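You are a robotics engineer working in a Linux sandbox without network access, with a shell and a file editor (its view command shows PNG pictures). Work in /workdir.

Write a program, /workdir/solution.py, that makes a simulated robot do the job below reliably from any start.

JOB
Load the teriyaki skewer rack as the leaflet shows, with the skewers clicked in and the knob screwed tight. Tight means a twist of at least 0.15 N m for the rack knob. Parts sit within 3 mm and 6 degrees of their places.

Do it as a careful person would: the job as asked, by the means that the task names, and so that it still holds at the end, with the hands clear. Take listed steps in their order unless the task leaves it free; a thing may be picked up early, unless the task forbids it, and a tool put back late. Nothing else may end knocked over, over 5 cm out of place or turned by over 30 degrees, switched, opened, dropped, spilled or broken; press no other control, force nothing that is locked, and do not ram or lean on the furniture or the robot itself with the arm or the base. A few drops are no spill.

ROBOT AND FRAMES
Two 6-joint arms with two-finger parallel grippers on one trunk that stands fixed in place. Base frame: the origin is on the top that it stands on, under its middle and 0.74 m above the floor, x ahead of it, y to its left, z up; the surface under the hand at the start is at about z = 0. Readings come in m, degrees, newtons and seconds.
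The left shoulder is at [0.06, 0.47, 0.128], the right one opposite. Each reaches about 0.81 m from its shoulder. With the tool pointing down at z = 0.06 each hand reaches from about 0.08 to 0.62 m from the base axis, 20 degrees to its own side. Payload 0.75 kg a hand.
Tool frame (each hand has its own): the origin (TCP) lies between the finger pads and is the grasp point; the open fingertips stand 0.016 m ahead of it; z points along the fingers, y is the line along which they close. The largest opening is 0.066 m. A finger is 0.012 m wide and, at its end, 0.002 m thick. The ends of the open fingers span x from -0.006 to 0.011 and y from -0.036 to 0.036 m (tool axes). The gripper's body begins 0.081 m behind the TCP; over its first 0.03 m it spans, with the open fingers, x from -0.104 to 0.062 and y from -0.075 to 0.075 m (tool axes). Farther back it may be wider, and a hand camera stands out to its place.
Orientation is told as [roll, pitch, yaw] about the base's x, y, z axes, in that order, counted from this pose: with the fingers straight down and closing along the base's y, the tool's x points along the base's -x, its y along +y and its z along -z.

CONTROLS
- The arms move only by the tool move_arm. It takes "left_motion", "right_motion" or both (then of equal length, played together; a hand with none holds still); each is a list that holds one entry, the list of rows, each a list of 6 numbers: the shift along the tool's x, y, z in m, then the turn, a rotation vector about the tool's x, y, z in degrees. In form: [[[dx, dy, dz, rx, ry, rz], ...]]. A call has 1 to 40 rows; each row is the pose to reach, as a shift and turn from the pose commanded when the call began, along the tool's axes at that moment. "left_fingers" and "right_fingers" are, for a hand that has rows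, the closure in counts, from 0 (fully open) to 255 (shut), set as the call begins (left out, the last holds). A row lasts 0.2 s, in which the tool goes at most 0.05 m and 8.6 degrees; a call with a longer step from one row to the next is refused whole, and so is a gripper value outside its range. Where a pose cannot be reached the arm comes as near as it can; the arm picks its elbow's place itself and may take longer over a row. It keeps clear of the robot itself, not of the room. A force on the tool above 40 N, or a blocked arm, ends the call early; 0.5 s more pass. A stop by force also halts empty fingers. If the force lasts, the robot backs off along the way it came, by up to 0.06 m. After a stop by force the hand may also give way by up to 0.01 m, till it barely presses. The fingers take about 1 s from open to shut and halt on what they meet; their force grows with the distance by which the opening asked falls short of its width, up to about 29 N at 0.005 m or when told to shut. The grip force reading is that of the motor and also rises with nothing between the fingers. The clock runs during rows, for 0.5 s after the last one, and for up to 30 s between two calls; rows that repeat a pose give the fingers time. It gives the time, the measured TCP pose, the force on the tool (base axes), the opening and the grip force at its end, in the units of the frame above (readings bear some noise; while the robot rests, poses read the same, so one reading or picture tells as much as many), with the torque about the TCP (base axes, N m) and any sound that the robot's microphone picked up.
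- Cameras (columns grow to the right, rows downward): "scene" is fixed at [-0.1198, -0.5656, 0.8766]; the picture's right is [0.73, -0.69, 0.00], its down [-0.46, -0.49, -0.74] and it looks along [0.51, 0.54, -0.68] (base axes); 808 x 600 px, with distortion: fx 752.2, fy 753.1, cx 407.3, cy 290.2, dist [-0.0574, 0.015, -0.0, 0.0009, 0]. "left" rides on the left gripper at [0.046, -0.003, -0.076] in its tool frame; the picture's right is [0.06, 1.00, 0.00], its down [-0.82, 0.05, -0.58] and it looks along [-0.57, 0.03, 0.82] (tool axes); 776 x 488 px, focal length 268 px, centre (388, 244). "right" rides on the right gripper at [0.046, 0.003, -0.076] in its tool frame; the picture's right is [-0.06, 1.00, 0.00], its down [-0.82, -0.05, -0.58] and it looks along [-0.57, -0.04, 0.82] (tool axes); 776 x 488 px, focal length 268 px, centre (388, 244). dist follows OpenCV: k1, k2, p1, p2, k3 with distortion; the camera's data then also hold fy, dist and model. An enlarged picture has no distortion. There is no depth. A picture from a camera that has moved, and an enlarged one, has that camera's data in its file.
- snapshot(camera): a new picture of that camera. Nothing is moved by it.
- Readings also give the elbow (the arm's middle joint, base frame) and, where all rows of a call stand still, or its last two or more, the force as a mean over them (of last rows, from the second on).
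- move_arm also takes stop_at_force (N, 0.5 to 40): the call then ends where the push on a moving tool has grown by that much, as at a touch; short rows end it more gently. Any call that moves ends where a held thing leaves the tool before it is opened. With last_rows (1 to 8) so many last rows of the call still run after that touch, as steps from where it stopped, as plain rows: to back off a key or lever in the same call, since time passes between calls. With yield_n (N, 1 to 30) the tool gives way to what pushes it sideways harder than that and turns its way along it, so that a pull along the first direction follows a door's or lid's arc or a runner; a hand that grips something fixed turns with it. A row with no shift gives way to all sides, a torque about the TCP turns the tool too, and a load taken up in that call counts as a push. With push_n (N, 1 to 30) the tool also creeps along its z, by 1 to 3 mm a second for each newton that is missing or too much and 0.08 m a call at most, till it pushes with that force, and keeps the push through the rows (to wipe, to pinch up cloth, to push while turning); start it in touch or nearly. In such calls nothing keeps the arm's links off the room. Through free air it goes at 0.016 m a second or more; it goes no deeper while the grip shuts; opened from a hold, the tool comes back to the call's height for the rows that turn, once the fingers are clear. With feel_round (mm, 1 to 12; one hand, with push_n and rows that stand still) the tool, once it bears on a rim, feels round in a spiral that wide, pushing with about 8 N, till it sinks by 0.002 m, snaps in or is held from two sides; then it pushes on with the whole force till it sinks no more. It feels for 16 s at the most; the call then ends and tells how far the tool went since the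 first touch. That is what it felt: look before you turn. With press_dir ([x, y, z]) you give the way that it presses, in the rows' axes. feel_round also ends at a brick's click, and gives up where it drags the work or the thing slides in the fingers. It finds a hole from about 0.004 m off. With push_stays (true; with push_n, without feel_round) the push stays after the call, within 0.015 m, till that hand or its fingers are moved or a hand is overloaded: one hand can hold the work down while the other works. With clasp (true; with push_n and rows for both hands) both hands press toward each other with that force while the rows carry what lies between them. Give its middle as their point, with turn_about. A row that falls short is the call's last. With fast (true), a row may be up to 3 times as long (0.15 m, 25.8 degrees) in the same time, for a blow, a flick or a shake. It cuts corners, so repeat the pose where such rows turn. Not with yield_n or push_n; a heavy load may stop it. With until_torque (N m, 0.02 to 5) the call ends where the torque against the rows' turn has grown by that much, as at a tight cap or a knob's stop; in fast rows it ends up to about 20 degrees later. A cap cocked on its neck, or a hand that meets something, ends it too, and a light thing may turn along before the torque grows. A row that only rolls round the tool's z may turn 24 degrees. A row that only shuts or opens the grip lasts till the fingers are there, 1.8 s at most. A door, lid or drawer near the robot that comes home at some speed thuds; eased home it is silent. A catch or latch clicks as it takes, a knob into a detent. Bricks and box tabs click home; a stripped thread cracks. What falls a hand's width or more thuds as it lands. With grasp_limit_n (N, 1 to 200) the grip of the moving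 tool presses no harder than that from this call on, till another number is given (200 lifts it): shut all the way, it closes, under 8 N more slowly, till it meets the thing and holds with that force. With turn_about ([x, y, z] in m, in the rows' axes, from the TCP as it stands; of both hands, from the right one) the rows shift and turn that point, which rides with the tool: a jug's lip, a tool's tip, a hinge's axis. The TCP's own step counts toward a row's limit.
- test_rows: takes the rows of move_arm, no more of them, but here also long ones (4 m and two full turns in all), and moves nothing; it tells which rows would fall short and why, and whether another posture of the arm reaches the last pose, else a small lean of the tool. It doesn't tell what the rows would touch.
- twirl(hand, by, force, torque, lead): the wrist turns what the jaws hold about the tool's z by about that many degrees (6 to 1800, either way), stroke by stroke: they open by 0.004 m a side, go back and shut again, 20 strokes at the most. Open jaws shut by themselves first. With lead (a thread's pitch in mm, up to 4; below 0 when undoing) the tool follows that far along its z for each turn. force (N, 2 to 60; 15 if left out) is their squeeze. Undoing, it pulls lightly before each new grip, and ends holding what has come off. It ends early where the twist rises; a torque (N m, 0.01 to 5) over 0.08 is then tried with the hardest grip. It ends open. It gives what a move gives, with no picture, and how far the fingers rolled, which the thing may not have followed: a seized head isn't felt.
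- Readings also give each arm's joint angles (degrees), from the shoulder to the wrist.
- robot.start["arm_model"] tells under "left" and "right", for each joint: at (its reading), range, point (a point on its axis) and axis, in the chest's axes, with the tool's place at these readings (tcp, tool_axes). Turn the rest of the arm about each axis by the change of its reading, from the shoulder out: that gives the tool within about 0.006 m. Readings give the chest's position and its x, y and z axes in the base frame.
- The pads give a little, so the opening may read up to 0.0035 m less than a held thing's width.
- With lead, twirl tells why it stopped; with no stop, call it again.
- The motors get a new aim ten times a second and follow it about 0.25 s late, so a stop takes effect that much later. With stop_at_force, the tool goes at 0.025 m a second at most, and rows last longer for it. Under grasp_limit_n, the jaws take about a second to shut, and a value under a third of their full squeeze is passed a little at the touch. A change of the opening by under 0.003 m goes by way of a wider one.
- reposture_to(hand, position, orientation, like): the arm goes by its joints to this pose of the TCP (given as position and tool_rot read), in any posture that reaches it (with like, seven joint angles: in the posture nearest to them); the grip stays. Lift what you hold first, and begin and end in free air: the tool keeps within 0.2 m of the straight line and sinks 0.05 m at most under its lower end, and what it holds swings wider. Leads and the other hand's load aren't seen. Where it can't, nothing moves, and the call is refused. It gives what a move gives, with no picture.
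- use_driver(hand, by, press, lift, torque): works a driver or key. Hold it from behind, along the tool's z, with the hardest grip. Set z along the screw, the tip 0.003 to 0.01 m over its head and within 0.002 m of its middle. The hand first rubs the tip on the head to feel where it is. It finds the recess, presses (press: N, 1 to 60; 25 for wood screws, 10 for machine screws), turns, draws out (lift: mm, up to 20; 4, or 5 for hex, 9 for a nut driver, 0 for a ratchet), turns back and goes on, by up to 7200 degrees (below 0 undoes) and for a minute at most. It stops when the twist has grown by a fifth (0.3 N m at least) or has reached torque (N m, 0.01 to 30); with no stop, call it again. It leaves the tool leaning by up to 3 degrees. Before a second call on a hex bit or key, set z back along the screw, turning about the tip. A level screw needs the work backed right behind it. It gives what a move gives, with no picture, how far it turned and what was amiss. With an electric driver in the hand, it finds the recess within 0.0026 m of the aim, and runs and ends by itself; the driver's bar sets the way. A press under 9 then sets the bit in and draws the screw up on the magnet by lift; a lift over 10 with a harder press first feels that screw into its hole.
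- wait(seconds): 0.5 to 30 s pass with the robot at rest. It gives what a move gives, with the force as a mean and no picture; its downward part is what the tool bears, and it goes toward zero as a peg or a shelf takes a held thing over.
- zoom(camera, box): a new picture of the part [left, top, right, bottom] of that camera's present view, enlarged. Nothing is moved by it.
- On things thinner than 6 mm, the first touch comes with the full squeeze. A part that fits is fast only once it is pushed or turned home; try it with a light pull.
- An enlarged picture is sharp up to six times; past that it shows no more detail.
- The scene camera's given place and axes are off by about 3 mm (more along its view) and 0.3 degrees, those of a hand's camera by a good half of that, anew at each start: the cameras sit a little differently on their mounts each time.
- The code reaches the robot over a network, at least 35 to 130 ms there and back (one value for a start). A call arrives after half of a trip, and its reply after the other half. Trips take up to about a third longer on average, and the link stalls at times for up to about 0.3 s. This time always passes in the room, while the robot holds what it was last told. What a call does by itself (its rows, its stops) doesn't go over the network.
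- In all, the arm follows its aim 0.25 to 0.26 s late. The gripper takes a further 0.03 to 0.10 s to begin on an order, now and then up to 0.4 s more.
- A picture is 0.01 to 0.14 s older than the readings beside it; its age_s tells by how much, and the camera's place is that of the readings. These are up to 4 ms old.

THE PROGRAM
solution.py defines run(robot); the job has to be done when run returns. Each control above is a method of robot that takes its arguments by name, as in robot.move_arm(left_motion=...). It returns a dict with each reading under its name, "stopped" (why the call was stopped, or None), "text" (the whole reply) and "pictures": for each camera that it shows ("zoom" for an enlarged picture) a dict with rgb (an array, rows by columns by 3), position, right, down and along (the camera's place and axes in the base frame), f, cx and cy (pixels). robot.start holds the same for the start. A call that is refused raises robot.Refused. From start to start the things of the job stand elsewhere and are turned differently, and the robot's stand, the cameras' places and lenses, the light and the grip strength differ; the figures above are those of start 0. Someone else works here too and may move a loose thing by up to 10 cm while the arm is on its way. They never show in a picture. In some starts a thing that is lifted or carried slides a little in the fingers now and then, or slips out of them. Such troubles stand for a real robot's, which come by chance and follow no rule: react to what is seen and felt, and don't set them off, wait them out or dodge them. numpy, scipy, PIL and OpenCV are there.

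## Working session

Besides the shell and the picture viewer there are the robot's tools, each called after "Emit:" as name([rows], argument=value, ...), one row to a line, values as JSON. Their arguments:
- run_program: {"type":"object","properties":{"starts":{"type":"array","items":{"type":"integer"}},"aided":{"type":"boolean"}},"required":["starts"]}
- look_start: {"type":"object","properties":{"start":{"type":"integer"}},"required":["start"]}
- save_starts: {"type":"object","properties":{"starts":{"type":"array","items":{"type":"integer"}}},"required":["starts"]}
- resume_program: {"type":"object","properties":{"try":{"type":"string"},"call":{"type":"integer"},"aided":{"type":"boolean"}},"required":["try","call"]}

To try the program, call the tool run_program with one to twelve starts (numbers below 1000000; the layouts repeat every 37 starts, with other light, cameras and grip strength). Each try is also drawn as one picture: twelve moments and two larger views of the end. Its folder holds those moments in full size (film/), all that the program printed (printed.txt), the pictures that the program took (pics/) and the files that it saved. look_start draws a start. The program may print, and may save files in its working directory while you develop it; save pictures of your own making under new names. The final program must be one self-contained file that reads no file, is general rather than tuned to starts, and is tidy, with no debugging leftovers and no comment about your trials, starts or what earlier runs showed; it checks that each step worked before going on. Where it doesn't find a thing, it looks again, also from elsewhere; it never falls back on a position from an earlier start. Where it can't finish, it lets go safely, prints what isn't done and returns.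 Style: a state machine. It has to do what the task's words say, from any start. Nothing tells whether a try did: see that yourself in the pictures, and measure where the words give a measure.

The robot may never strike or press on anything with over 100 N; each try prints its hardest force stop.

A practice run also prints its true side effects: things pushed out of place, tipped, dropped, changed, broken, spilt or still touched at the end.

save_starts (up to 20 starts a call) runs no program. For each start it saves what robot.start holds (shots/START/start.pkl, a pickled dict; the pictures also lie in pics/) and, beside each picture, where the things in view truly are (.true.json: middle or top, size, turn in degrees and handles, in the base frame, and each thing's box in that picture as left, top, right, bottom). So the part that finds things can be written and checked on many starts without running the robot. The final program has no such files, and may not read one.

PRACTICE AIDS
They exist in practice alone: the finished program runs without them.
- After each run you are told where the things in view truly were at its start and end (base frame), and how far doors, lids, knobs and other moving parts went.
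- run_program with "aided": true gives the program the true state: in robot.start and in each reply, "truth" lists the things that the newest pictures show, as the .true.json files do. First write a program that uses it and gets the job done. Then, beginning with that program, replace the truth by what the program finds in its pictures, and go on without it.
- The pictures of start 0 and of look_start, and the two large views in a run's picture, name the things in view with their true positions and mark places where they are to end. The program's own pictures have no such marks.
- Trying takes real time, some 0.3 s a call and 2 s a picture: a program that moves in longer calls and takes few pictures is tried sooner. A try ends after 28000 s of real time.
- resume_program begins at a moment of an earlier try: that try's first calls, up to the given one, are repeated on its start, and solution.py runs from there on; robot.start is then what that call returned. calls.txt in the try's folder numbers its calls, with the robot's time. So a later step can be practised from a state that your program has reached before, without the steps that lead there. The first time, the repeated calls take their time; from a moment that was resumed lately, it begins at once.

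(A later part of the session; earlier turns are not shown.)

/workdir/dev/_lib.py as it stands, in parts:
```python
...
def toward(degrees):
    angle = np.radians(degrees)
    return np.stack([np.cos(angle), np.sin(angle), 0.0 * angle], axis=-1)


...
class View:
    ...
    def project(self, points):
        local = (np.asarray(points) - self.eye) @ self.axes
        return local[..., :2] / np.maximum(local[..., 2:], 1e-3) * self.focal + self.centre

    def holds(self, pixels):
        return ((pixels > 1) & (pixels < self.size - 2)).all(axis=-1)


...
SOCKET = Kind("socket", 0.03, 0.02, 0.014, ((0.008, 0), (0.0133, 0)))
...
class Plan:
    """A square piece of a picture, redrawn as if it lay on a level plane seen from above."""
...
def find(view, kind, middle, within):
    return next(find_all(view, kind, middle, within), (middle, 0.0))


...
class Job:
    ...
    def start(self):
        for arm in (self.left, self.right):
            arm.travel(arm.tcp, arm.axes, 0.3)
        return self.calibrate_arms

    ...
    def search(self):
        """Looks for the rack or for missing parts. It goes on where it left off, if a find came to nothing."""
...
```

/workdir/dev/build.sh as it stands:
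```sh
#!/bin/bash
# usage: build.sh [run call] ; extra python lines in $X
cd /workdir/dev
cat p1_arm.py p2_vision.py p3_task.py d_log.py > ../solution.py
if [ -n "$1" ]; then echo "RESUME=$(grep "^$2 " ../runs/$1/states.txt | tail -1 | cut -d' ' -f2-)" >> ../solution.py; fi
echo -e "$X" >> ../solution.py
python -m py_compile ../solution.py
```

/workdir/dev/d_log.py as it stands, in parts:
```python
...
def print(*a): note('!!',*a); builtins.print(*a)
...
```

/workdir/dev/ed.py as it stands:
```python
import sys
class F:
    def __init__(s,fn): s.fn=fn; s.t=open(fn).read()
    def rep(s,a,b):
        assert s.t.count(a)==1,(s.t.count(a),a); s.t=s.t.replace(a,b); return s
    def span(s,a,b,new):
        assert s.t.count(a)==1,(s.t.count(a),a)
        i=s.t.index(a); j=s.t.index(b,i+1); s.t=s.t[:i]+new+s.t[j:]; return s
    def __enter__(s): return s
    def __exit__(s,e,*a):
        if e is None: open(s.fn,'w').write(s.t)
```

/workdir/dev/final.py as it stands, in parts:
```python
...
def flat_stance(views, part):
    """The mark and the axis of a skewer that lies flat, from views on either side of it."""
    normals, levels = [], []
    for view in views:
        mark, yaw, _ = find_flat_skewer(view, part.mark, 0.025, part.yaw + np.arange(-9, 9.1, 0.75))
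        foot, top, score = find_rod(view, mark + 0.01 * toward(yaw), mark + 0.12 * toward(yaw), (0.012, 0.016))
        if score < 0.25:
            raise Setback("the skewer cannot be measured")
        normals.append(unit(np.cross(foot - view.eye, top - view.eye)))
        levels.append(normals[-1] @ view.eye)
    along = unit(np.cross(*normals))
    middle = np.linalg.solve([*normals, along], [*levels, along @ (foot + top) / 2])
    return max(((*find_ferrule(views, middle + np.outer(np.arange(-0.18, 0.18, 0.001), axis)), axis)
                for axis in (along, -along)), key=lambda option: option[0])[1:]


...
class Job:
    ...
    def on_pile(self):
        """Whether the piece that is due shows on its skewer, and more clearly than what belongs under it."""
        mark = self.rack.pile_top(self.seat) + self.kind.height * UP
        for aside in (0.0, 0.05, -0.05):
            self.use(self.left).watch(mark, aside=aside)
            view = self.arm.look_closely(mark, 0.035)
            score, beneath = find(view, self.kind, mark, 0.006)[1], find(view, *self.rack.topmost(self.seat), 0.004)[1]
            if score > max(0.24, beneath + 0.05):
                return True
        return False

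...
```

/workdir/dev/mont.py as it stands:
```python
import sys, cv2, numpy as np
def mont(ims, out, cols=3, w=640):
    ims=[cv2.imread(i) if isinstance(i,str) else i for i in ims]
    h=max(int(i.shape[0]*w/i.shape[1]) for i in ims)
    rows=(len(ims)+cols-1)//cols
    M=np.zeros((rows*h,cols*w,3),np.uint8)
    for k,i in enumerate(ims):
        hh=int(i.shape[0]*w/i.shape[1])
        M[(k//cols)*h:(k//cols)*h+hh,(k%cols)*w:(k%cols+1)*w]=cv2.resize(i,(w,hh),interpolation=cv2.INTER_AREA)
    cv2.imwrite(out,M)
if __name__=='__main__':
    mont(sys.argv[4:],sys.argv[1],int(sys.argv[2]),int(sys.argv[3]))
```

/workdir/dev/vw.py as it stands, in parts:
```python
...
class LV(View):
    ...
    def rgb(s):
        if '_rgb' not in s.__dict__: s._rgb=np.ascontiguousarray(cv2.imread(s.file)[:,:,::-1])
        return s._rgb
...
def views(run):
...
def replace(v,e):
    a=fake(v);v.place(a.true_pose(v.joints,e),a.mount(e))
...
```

```bash
cd /workdir/dev; cat > t55.py <<'EOF'
from vw import *
from multiprocessing import Pool
def f(r):
    name=os.path.basename(r);o=[];rng=np.random.default_rng(1)
    for v in views(name):
        if getattr(v,'by','')=='look_at_held' and getattr(v,'kind','')=='skewer' and v.file and len(np.reshape(v.args[0],(-1,3)))==2:
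            g=np.reshape(v.args[0],(-1,3))[1];m,s=find(v,SOCKET,g,.005)
            if s<.2: continue
            N=[]
            for d in (.008,.011,.015,.02,.027,.035,.045):
                for a in rng.uniform(0,360,2):
                    p=m+d*toward(a)
                    if v.holds(v.project(p+.008*toward(np.arange(0,360,45)))).all(): N.append((find(v,SOCKET,p,.005)[1],d))
            o.append((s,N,Plan(v,m,.014,.0005).rgb.mean(),name))
    return o
R=sum(Pool(2).map(f,sorted(glob.glob('/workdir/runs/03[3-6]*'))),[])
print(len(R),[(round(r[0],2),round(r[2])) for r in sorted(R,key=lambda r:r[0])[:8]], np.sort([r[2] for r in R])[:8])
N=sum([r[1] for r in R],[])
for d in sorted({n[1] for n in N}):
    x=np.sort([n[0] for n in N if n[1]==d]);print(d,len(x),np.percentile(x,(50,90,99)),x[-3:])
EOF
python t55.py; echo; for k in "rod [0-9]" "rod ahead" " held " " pile " "spokes"; do echo -n "$k: "; grep -h "$k" ../runs/03[3-6]*/out.txt | head -1 | cut -c1-150; done;  grep -h "measure\|tops" ../runs/036_start12/out.txt | head -3 | cut -c1-150
```

```text
142 [(0.29, 44), (0.3, 37), (0.3, 48), (0.3, 45), (0.3, 47), (0.3, 48), (0.31, 55), (0.31, 53)] [25.11 26.91 29.59 29.83 30.18 30.46 30.67 30.89]
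0.008 283 [0.14 0.2  0.22] [0.22 0.23 0.23]
0.011 255 [0.1  0.13 0.15] [0.15 0.16 0.16]
0.015 143 [0.04 0.1  0.11] [0.11 0.11 0.11]
0.02 190 [0.06 0.11 0.14] [0.14 0.18 0.18]
0.027 145 [0.07 0.08 0.09] [0.09 0.09 0.1 ]
0.035 190 [0.06 0.07 0.09] [0.09 0.09 0.1 ]
0.045 143 [0.07 0.09 0.11] [0.11 0.11 0.11]

rod [0-9]: [125] rod 0 [ 0. -0.  0.] [ 0. -0.  0.] 0.58
rod ahead: [282] rod ahead [-0.07 -0.19  0.  ] [-0.07 -0.19  0.  ] 0.71
 held : [95] held [ 31.31   0.   120.27] [-0.   0.4 -0. ] 0.52 0.0032
 pile : [306] pile [0.2  0.82 0.  ] 0.41
spokes: [1208] spokes 0.4279164010591785 0.5630674362182617 [-0.7  -1.42  8.04] [-0.02  0.07 -0.  ]
[74] measure rack [376.62  88.17  27.61] [0.43 0.43] 0.24
[74] measure rack [376.95  87.81  28.  ] [0.52 0.53] 0.33
[83] measure skewer [411.56 224.01  24.42] [0.41 0.44] 0.09
```

```bash
cd /workdir/dev; cat > t56.py <<'EOF'
import glob,re,collections,numpy as np,sys
np.set_printoptions(precision=2,suppress=True,linewidth=170)
D=collections.defaultdict(lambda:collections.defaultdict(list))
for f in sorted(glob.glob(f'/workdir/runs/{sys.argv[1]}*/out.txt')):
    r=f.split('/')[-2].replace('_start','/');kind='?'
    for l in open(f):
        l=re.sub(r'^\[\d+\] ','',l.strip());w=l.split()
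        if not w: continue
        try:
            if w[0]=='measure':
                D['measure '+w[1]][r].append(min(map(float,re.findall(r'\[([^\]]*)\]',l)[1].split())))
                if w[1]!='rack': kind=w[1]
            elif l.startswith('rod ahead'): D['rod ahead'][r].append(float(w[-1]))
            elif w[0] in('rod','socket'): D[w[0]][r].append(float(w[-1]))
            elif w[0]=='held': D['held '+kind][r].append(float(w[-2]))
            elif w[0]=='pile': D['pile '+kind][r].append(float(w[-1]) if '[' in l else float(w[1]))
            elif w[0]=='spokes': D['spokes'][r].append(float(w[2]))
            elif w[0]=='tops': D['tops'][r].append(max(map(float,re.findall(r'\[([^\]]*)\]',l)[0].split())))
        except Exception as e: pass
for k in sorted(D):
    a=np.sort(sum(D[k].values(),[]));m=np.sort([np.median(x) for x in D[k].values()])
    print(f'{k:18}',len(D[k]),len(a),'p2,5,10,50',np.percentile(a,(2,5,10,50)),'run medians',m[:4])
EOF
ls ../runs/03[3-6]*/out.txt | wc -l; python t56.py '03[3-6]'; sed -n 298,350p p3_task.py
```

```text
48
held broccoli      47 282 p2,5,10,50 [0.4  0.42 0.46 0.63] run medians [0.57 0.57 0.58 0.58]
held chicken       47 567 p2,5,10,50 [0.37 0.4  0.43 0.53] run medians [0.49 0.49 0.49 0.5 ]
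held knob          45 94 p2,5,10,50 [0.4  0.41 0.42 0.48] run medians [0.41 0.42 0.43 0.43]
held mushroom      47 284 p2,5,10,50 [0.32 0.33 0.36 0.53] run medians [0.47 0.47 0.47 0.47]
held pineapple     47 286 p2,5,10,50 [0.35 0.39 0.42 0.56] run medians [0.47 0.49 0.5  0.51]
held skewer        48 290 p2,5,10,50 [0.37 0.39 0.4  0.46] run medians [0.38 0.41 0.41 0.42]
held spider        45 92 p2,5,10,50 [0.3  0.32 0.32 0.37] run medians [0.32 0.33 0.33 0.34]
measure broccoli   47 557 p2,5,10,50 [0.   0.   0.   0.68] run medians [0.   0.28 0.46 0.57]
measure chicken    47 716 p2,5,10,50 [0.01 0.08 0.39 0.61] run medians [0.52 0.54 0.55 0.56]
measure knob       45 184 p2,5,10,50 [0.38 0.4  0.41 0.45] run medians [0.41 0.41 0.42 0.42]
measure mushroom   47 316 p2,5,10,50 [0.34 0.35 0.36 0.41] run medians [0.38 0.38 0.39 0.39]
measure pineapple  47 382 p2,5,10,50 [0.38 0.38 0.4  0.46] run medians [0.4  0.42 0.42 0.42]
measure rack       48 518 p2,5,10,50 [0.28 0.31 0.32 0.4 ] run medians [0.31 0.33 0.34 0.34]
measure skewer     48 298 p2,5,10,50 [0.32 0.34 0.36 0.41] run medians [0.34 0.35 0.37 0.37]
measure spider     45 202 p2,5,10,50 [0.15 0.3  0.35 0.42] run medians [0.17 0.38 0.4  0.41]
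pile broccoli      47 172 p2,5,10,50 [0.   0.   0.   0.55] run medians [0.   0.   0.   0.26]
pile chicken       47 327 p2,5,10,50 [0.   0.01 0.06 0.4 ] run medians [0.01 0.18 0.33 0.34]
pile mushroom      47 156 p2,5,10,50 [0.04 0.05 0.28 0.36] run medians [0.07 0.19 0.2  0.21]
pile pineapple     47 153 p2,5,10,50 [0.   0.   0.31 0.39] run medians [0.18 0.18 0.19 0.2 ]
rod                47 1636 p2,5,10,50 [0.4  0.43 0.45 0.53] run medians [0.47 0.49 0.49 0.49]
rod ahead          47 705 p2,5,10,50 [0.44 0.53 0.57 0.68] run medians [0.56 0.57 0.6  0.64]
socket             48 144 p2,5,10,50 [0.25 0.3  0.32 0.37] run medians [0.   0.3  0.31 0.32]
spokes             45 45 p2,5,10,50 [0.39 0.41 0.42 0.52] run medians [0.37 0.39 0.41 0.41]
tops               45 45 p2,5,10,50 [0.35 0.37 0.37 0.42] run medians [0.34 0.35 0.37 0.37]
        return self.steps[0][0]

    @property
    def seat(self):
        return self.steps[0][1]

    # ---- helpers

    def use(self, arm):
        """Only one arm is out at a time."""
        if arm is not self.arm:
            self.park()
        self.arm = arm
        return arm

    def park(self):
        self.arm.travel(self.arm.shoulder + [0.22, 0, 0], attitude(0), 0.29)

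    def scan(self, place, within, aside=0.0):
        """Looks at a place and renews what is known of the things round it."""
        place = at_height(place, 0.025)
        self.arm.watch(place, aside=aside, height=SURVEY_HEIGHT)
        view = self.arm.look_closely(place, within)
        self.record(view, place, within + 0.02)
        if self.rack.centre is None:
            centre, score = find(view, TRAY, at_height(place, TRAY.level), within + 0.02)
            self.rack.centre = centre if score > (0.35 if self.rack.seats is None else 0.23) else None

    def record(self, view, place, within):
        seen = spot_parts(view, place, within)
        if self.kind is SKEWER and self.setbacks:
            for part in spot_stray_skewers(view, place, within):
                seen += [part] if all(apart(part.mark, other.mark) > 0.02 for other in seen) else []
        seen = [part for part in seen if self.is_loose(part, view)]
        note('seen', ' '.join('%s%s(%.0f,%.0f)' % (s.kind.name[:2], '*' * s.fallen, *s.mark[:2] * 1e3) for s in seen))
        self.sightings = seen + [old for old in self.sightings if apart(old.mark, place) > within / 2 and all(
            apart(old.mark, new.mark) > 0.03 or (old.kind is SKEWER and old.fallen != new.fallen) for new in seen)]

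    def hidden(self, place, view):
        balls = np.reshape(self.rack.hiders() + self.easel, (-1, 4))
        return (off_segment(balls[:, :3], view.eye, place) < balls[:, 3] + 0.002).any()

    def is_loose(self, part, view):
        """Tells loose parts from what is on the rack or the leaflet, the block's holes, and colours farther off."""
        holes = [other.mark for other in self.laid_out if other.kind is SKEWER]
        in_hole = any(apart(part.mark, hole) < 0.015 for hole in holes) and (part.fallen or part.kind is not SKEWER)
        far_off = part.fallen and not (0.03 < part.mark[0] < 0.53 and -0.28 < part.mark[1] < 0.55)
        return not (in_hole or far_off or self.hidden(part.mark, view))

    def astray(self, part):
        return part.fallen or all(apart(part.mark, other.mark) > 0.03
                                  for other in self.laid_out if other.kind is part.kind)
```

```bash
cd /workdir/dev; cp final.py final_038.py; cat > /tmp/ed3.py <<'EOF'
import sys; sys.path.insert(0,'/workdir/dev')
from ed import F
with F('p3_task.py') as f:
    f.rep('''                if score < 0.25:
                    rack.follow''','''                if score < 0.15:
                    rack.follow''')
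    f.rep('max(0.24, beneath + 0.05)','max(0.2, beneath + 0.05)')
    f.rep('''            self.rack.centre = centre if score > (0.35 if self.rack.seats is None else 0.23) else None''',
'''            least = 0.35 if self.rack.seats is None and not self.setbacks else 0.23
            self.rack.centre = centre if score > least else None''')
EOF
python /tmp/ed3.py; ls ../shots | wc -l; df -h /workdir | tail -1
```

```text
52
/dev/vda        252G   16G   67G  19% /
```

Emit:
save_starts(starts=[1000,1001,1002,1003,1004,1005,1006,1007,1008,1009,1010,1011,1012,1013,1014,1015,1016,1017,1018,1019])

```text
shots/1000: start.pkl, pics/000_scene.true.json, pics/000_right.true.json, pics/000_left.true.json
shots/1001: start.pkl, pics/000_scene.true.json, pics/000_right.true.json, pics/000_left.true.json
shots/1002: start.pkl, pics/000_scene.true.json, pics/000_right.true.json, pics/000_left.true.json
shots/1003: start.pkl, pics/000_scene.true.json, pics/000_right.true.json, pics/000_left.true.json
shots/1004: start.pkl, pics/000_scene.true.json, pics/000_right.true.json, pics/000_left.true.json
shots/1005: start.pkl, pics/000_scene.true.json, pics/000_right.true.json, pics/000_left.true.json
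shots/1006: start.pkl, pics/000_scene.true.json, pics/000_right.true.json, pics/000_left.true.json
shots/1007: start.pkl, pics/000_scene.true.json, pics/000_right.true.json, pics/000_left.true.json
shots/1008: start.pkl, pics/000_scene.true.json, pics/000_right.true.json, pics/000_left.true.json
shots/1009: start.pkl, pics/000_scene.true.json, pics/000_right.true.json, pics/000_left.true.json
shots/1010: start.pkl, pics/000_scene.true.json, pics/000_right.true.json, pics/000_left.true.json
shots/1011: start.pkl, pics/000_scene.true.json, pics/000_right.true.json, pics/000_left.true.json
shots/1012: start.pkl, pics/000_scene.true.json, pics/000_right.true.json, pics/000_left.true.json
shots/1013: start.pkl, pics/000_scene.true.json, pics/000_right.true.json, pics/000_left.true.json
shots/1014: start.pkl, pics/000_scene.true.json, pics/000_right.true.json, pics/000_left.true.json
shots/1015: start.pkl, pics/000_scene.true.json, pics/000_right.true.json, pics/000_left.true.json
shots/1016: start.pkl, pics/000_scene.true.json, pics/000_right.true.json, pics/000_left.true.json
shots/1017: start.pkl, pics/000_scene.true.json, pics/000_right.true.json, pics/000_left.true.json
shots/1018: start.pkl, pics/000_scene.true.json, pics/000_right.true.json, pics/000_left.true.json
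shots/1019: start.pkl, pics/000_scene.true.json, pics/000_right.true.json, pics/000_left.true.json
```

Emit:
save_starts(starts=[1020,1021,1022,1023,1024,1025,1026,1027,1028,1029,1030,1031,1032,1033,1034,1036,1037,1038,1039,1040])

```text
shots/1020: start.pkl, pics/000_scene.true.json, pics/000_right.true.json, pics/000_left.true.json
shots/1021: start.pkl, pics/000_scene.true.json, pics/000_right.true.json, pics/000_left.true.json
shots/1022: start.pkl, pics/000_scene.true.json, pics/000_right.true.json, pics/000_left.true.json
shots/1023: start.pkl, pics/000_scene.true.json, pics/000_right.true.json, pics/000_left.true.json
shots/1024: start.pkl, pics/000_scene.true.json, pics/000_right.true.json, pics/000_left.true.json
shots/1025: start.pkl, pics/000_scene.true.json, pics/000_right.true.json, pics/000_left.true.json
shots/1026: start.pkl, pics/000_scene.true.json, pics/000_right.true.json, pics/000_left.true.json
shots/1027: start.pkl, pics/000_scene.true.json, pics/000_right.true.json, pics/000_left.true.json
shots/1028: start.pkl, pics/000_scene.true.json, pics/000_right.true.json, pics/000_left.true.json
shots/1029: start.pkl, pics/000_scene.true.json, pics/000_right.true.json, pics/000_left.true.json
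shots/1030: start.pkl, pics/000_scene.true.json, pics/000_right.true.json, pics/000_left.true.json
shots/1031: start.pkl, pics/000_scene.true.json, pics/000_right.true.json, pics/000_left.true.json
shots/1032: start.pkl, pics/000_scene.true.json, pics/000_right.true.json, pics/000_left.true.json
shots/1033: start.pkl, pics/000_scene.true.json, pics/000_right.true.json, pics/000_left.true.json
shots/1034: start.pkl, pics/000_scene.true.json, pics/000_right.true.json, pics/000_left.true.json
shots/1036: start.pkl, pics/000_scene.true.json, pics/000_right.true.json, pics/000_left.true.json
shots/1037: start.pkl, pics/000_scene.true.json, pics/000_right.true.json, pics/000_left.true.json
shots/1038: start.pkl, pics/000_scene.true.json, pics/000_right.true.json, pics/000_left.true.json
shots/1039: start.pkl, pics/000_scene.true.json, pics/000_right.true.json, pics/000_left.true.json
shots/1040: start.pkl, pics/000_scene.true.json, pics/000_right.true.json, pics/000_left.true.json
```

Emit:
save_starts(starts=[1041,1042,1043,1044,1045,1046,1047,1048,1049,1050,1051,1052,1053,1054,1055,1056,1057,1058,1059,1060])

```text
shots/1041: start.pkl, pics/000_scene.true.json, pics/000_right.true.json, pics/000_left.true.json
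shots/1042: start.pkl, pics/000_scene.true.json, pics/000_right.true.json, pics/000_left.true.json
shots/1043: start.pkl, pics/000_scene.true.json, pics/000_right.true.json, pics/000_left.true.json
shots/1044: start.pkl, pics/000_scene.true.json, pics/000_right.true.json, pics/000_left.true.json
shots/1045: start.pkl, pics/000_scene.true.json, pics/000_right.true.json, pics/000_left.true.json
shots/1046: start.pkl, pics/000_scene.true.json, pics/000_right.true.json, pics/000_left.true.json
shots/1047: start.pkl, pics/000_scene.true.json, pics/000_right.true.json, pics/000_left.true.json
shots/1048: start.pkl, pics/000_scene.true.json, pics/000_right.true.json, pics/000_left.true.json
shots/1049: start.pkl, pics/000_scene.true.json, pics/000_right.true.json, pics/000_left.true.json
shots/1050: start.pkl, pics/000_scene.true.json, pics/000_right.true.json, pics/000_left.true.json
shots/1051: start.pkl, pics/000_scene.true.json, pics/000_right.true.json, pics/000_left.true.json
shots/1052: start.pkl, pics/000_scene.true.json, pics/000_right.true.json, pics/000_left.true.json
shots/1053: start.pkl, pics/000_scene.true.json, pics/000_right.true.json, pics/000_left.true.json
shots/1054: start.pkl, pics/000_scene.true.json, pics/000_right.true.json, pics/000_left.true.json
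shots/1055: start.pkl, pics/000_scene.true.json, pics/000_right.true.json, pics/000_left.true.json
shots/1056: start.pkl, pics/000_scene.true.json, pics/000_right.true.json, pics/000_left.true.json
shots/1057: start.pkl, pics/000_scene.true.json, pics/000_right.true.json, pics/000_left.true.json
shots/1058: start.pkl, pics/000_scene.true.json, pics/000_right.true.json, pics/000_left.true.json
shots/1059: start.pkl, pics/000_scene.true.json, pics/000_right.true.json, pics/000_left.true.json
shots/1060: start.pkl, pics/000_scene.true.json, pics/000_right.true.json, pics/000_left.true.json
```

Emit:
save_starts(starts=[1061,1062,1063,1064,1065,1066,1067,1068,1069,1070,1071,1097,1098,1099,1100,1101,1102,1103,1104,1105])

```text
shots/1061: start.pkl, pics/000_scene.true.json, pics/000_right.true.json, pics/000_left.true.json
shots/1062: start.pkl, pics/000_scene.true.json, pics/000_right.true.json, pics/000_left.true.json
shots/1063: start.pkl, pics/000_scene.true.json, pics/000_right.true.json, pics/000_left.true.json
shots/1064: start.pkl, pics/000_scene.true.json, pics/000_right.true.json, pics/000_left.true.json
shots/1065: start.pkl, pics/000_scene.true.json, pics/000_right.true.json, pics/000_left.true.json
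shots/1066: start.pkl, pics/000_scene.true.json, pics/000_right.true.json, pics/000_left.true.json
shots/1067: start.pkl, pics/000_scene.true.json, pics/000_right.true.json, pics/000_left.true.json
shots/1068: start.pkl, pics/000_scene.true.json, pics/000_right.true.json, pics/000_left.true.json
shots/1069: start.pkl, pics/000_scene.true.json, pics/000_right.true.json, pics/000_left.true.json
shots/1070: start.pkl, pics/000_scene.true.json, pics/000_right.true.json, pics/000_left.true.json
shots/1071: start.pkl, pics/000_scene.true.json, pics/000_right.true.json, pics/000_left.true.json
shots/1097: start.pkl, pics/000_scene.true.json, pics/000_right.true.json, pics/000_left.true.json
shots/1098: start.pkl, pics/000_scene.true.json, pics/000_right.true.json, pics/000_left.true.json
shots/1099: start.pkl, pics/000_scene.true.json, pics/000_right.true.json, pics/000_left.true.json
shots/1100: start.pkl, pics/000_scene.true.json, pics/000_right.true.json, pics/000_left.true.json
shots/1101: start.pkl, pics/000_scene.true.json, pics/000_right.true.json, pics/000_left.true.json
shots/1102: start.pkl, pics/000_scene.true.json, pics/000_right.true.json, pics/000_left.true.json
shots/1103: start.pkl, pics/000_scene.true.json, pics/000_right.true.json, pics/000_left.true.json
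shots/1104: start.pkl, pics/000_scene.true.json, pics/000_right.true.json, pics/000_left.true.json
shots/1105: start.pkl, pics/000_scene.true.json, pics/000_right.true.json, pics/000_left.true.json
```

```bash
cd /workdir/dev; cat > t57.py <<'EOF'
import cv2,glob,numpy as np,re
def st(f):
    im=cv2.imread(f)[:170].astype(np.float32);g=im.mean(-1);px=im.reshape(-1,3);pk=px.max(1)
    grey=px[(px.min(1)>.6*pk)&(pk>50)&(pk<235)];c=np.median(grey/grey.mean(1,keepdims=True),0)
    l=np.abs(cv2.Laplacian(g,-1));gr=lambda s:np.percentile(np.hypot(*np.gradient(cv2.GaussianBlur(g,(0,0),s))),99.5)
    return np.median(g),(pk>250).mean(),gr(.3)/gr(2),np.median(l),c[2]/c[0],c[1]
S={int(f.split('/')[3]):st(f) for f in glob.glob('/workdir/shots/1???/pics/000_left.png')}
R={int(re.search(r'start(\d+)',f)[1]):st(f) for f in glob.glob('/workdir/runs/03[3-8]*/pics/000_left.png')}
for i,n in enumerate(('bright','over','sharp','noise','warm','green')):
    o=sorted(S,key=lambda s:S[s][i]);x=sorted(r[i] for r in R.values()) or [0]
    print(n,[(s,round(float(S[s][i]),2)) for s in o[:4]+o[-4:]],'run range',round(x[0],2),round(x[-1],2),'34:',round(R[34][i],2) if 34 in R else '')
EOF
python t57.py
```

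```text
bright [(1016, 100.67), (1036, 103.0), (1058, 104.67), (1017, 109.33), (1031, 188.67), (1068, 192.0), (1054, 195.0), (1071, 203.0)] run range 98.0 206.33 34: 98.0
over [(1070, 0.0), (1057, 0.0), (1062, 0.0), (1049, 0.0), (1052, 0.21), (1054, 0.24), (1068, 0.34), (1071, 0.49)] run range 0.0 0.39 34: 0.0
sharp [(1056, 2.02), (1046, 2.11), (1069, 2.11), (1019, 2.13), (1012, 4.02), (1058, 4.05), (1015, 4.15), (1103, 4.16)] run range 2.05 4.35 34: 3.42
noise [(1041, 2.33), (1071, 2.33), (1013, 2.33), (1099, 2.67), (1001, 3.67), (1052, 3.67), (1012, 4.0), (1029, 4.33)] run range 2.33 4.0 34: 3.33
warm [(1000, 0.96), (1002, 1.02), (1063, 1.03), (1011, 1.03), (1066, 1.31), (1103, 1.33), (1025, 1.37), (1018, 1.42)] run range 1.01 1.33 34: 1.17
green [(1006, 1.0), (1065, 1.0), (1038, 1.0), (1018, 1.0), (1051, 1.03), (1050, 1.03), (1011, 1.04), (1010, 1.04)] run range 1.0 1.04 34: 1.0
```

```bash
cd /workdir/dev; X="" ./build.sh; wc -l ../solution.py
```

```text
1957 ../solution.py
```

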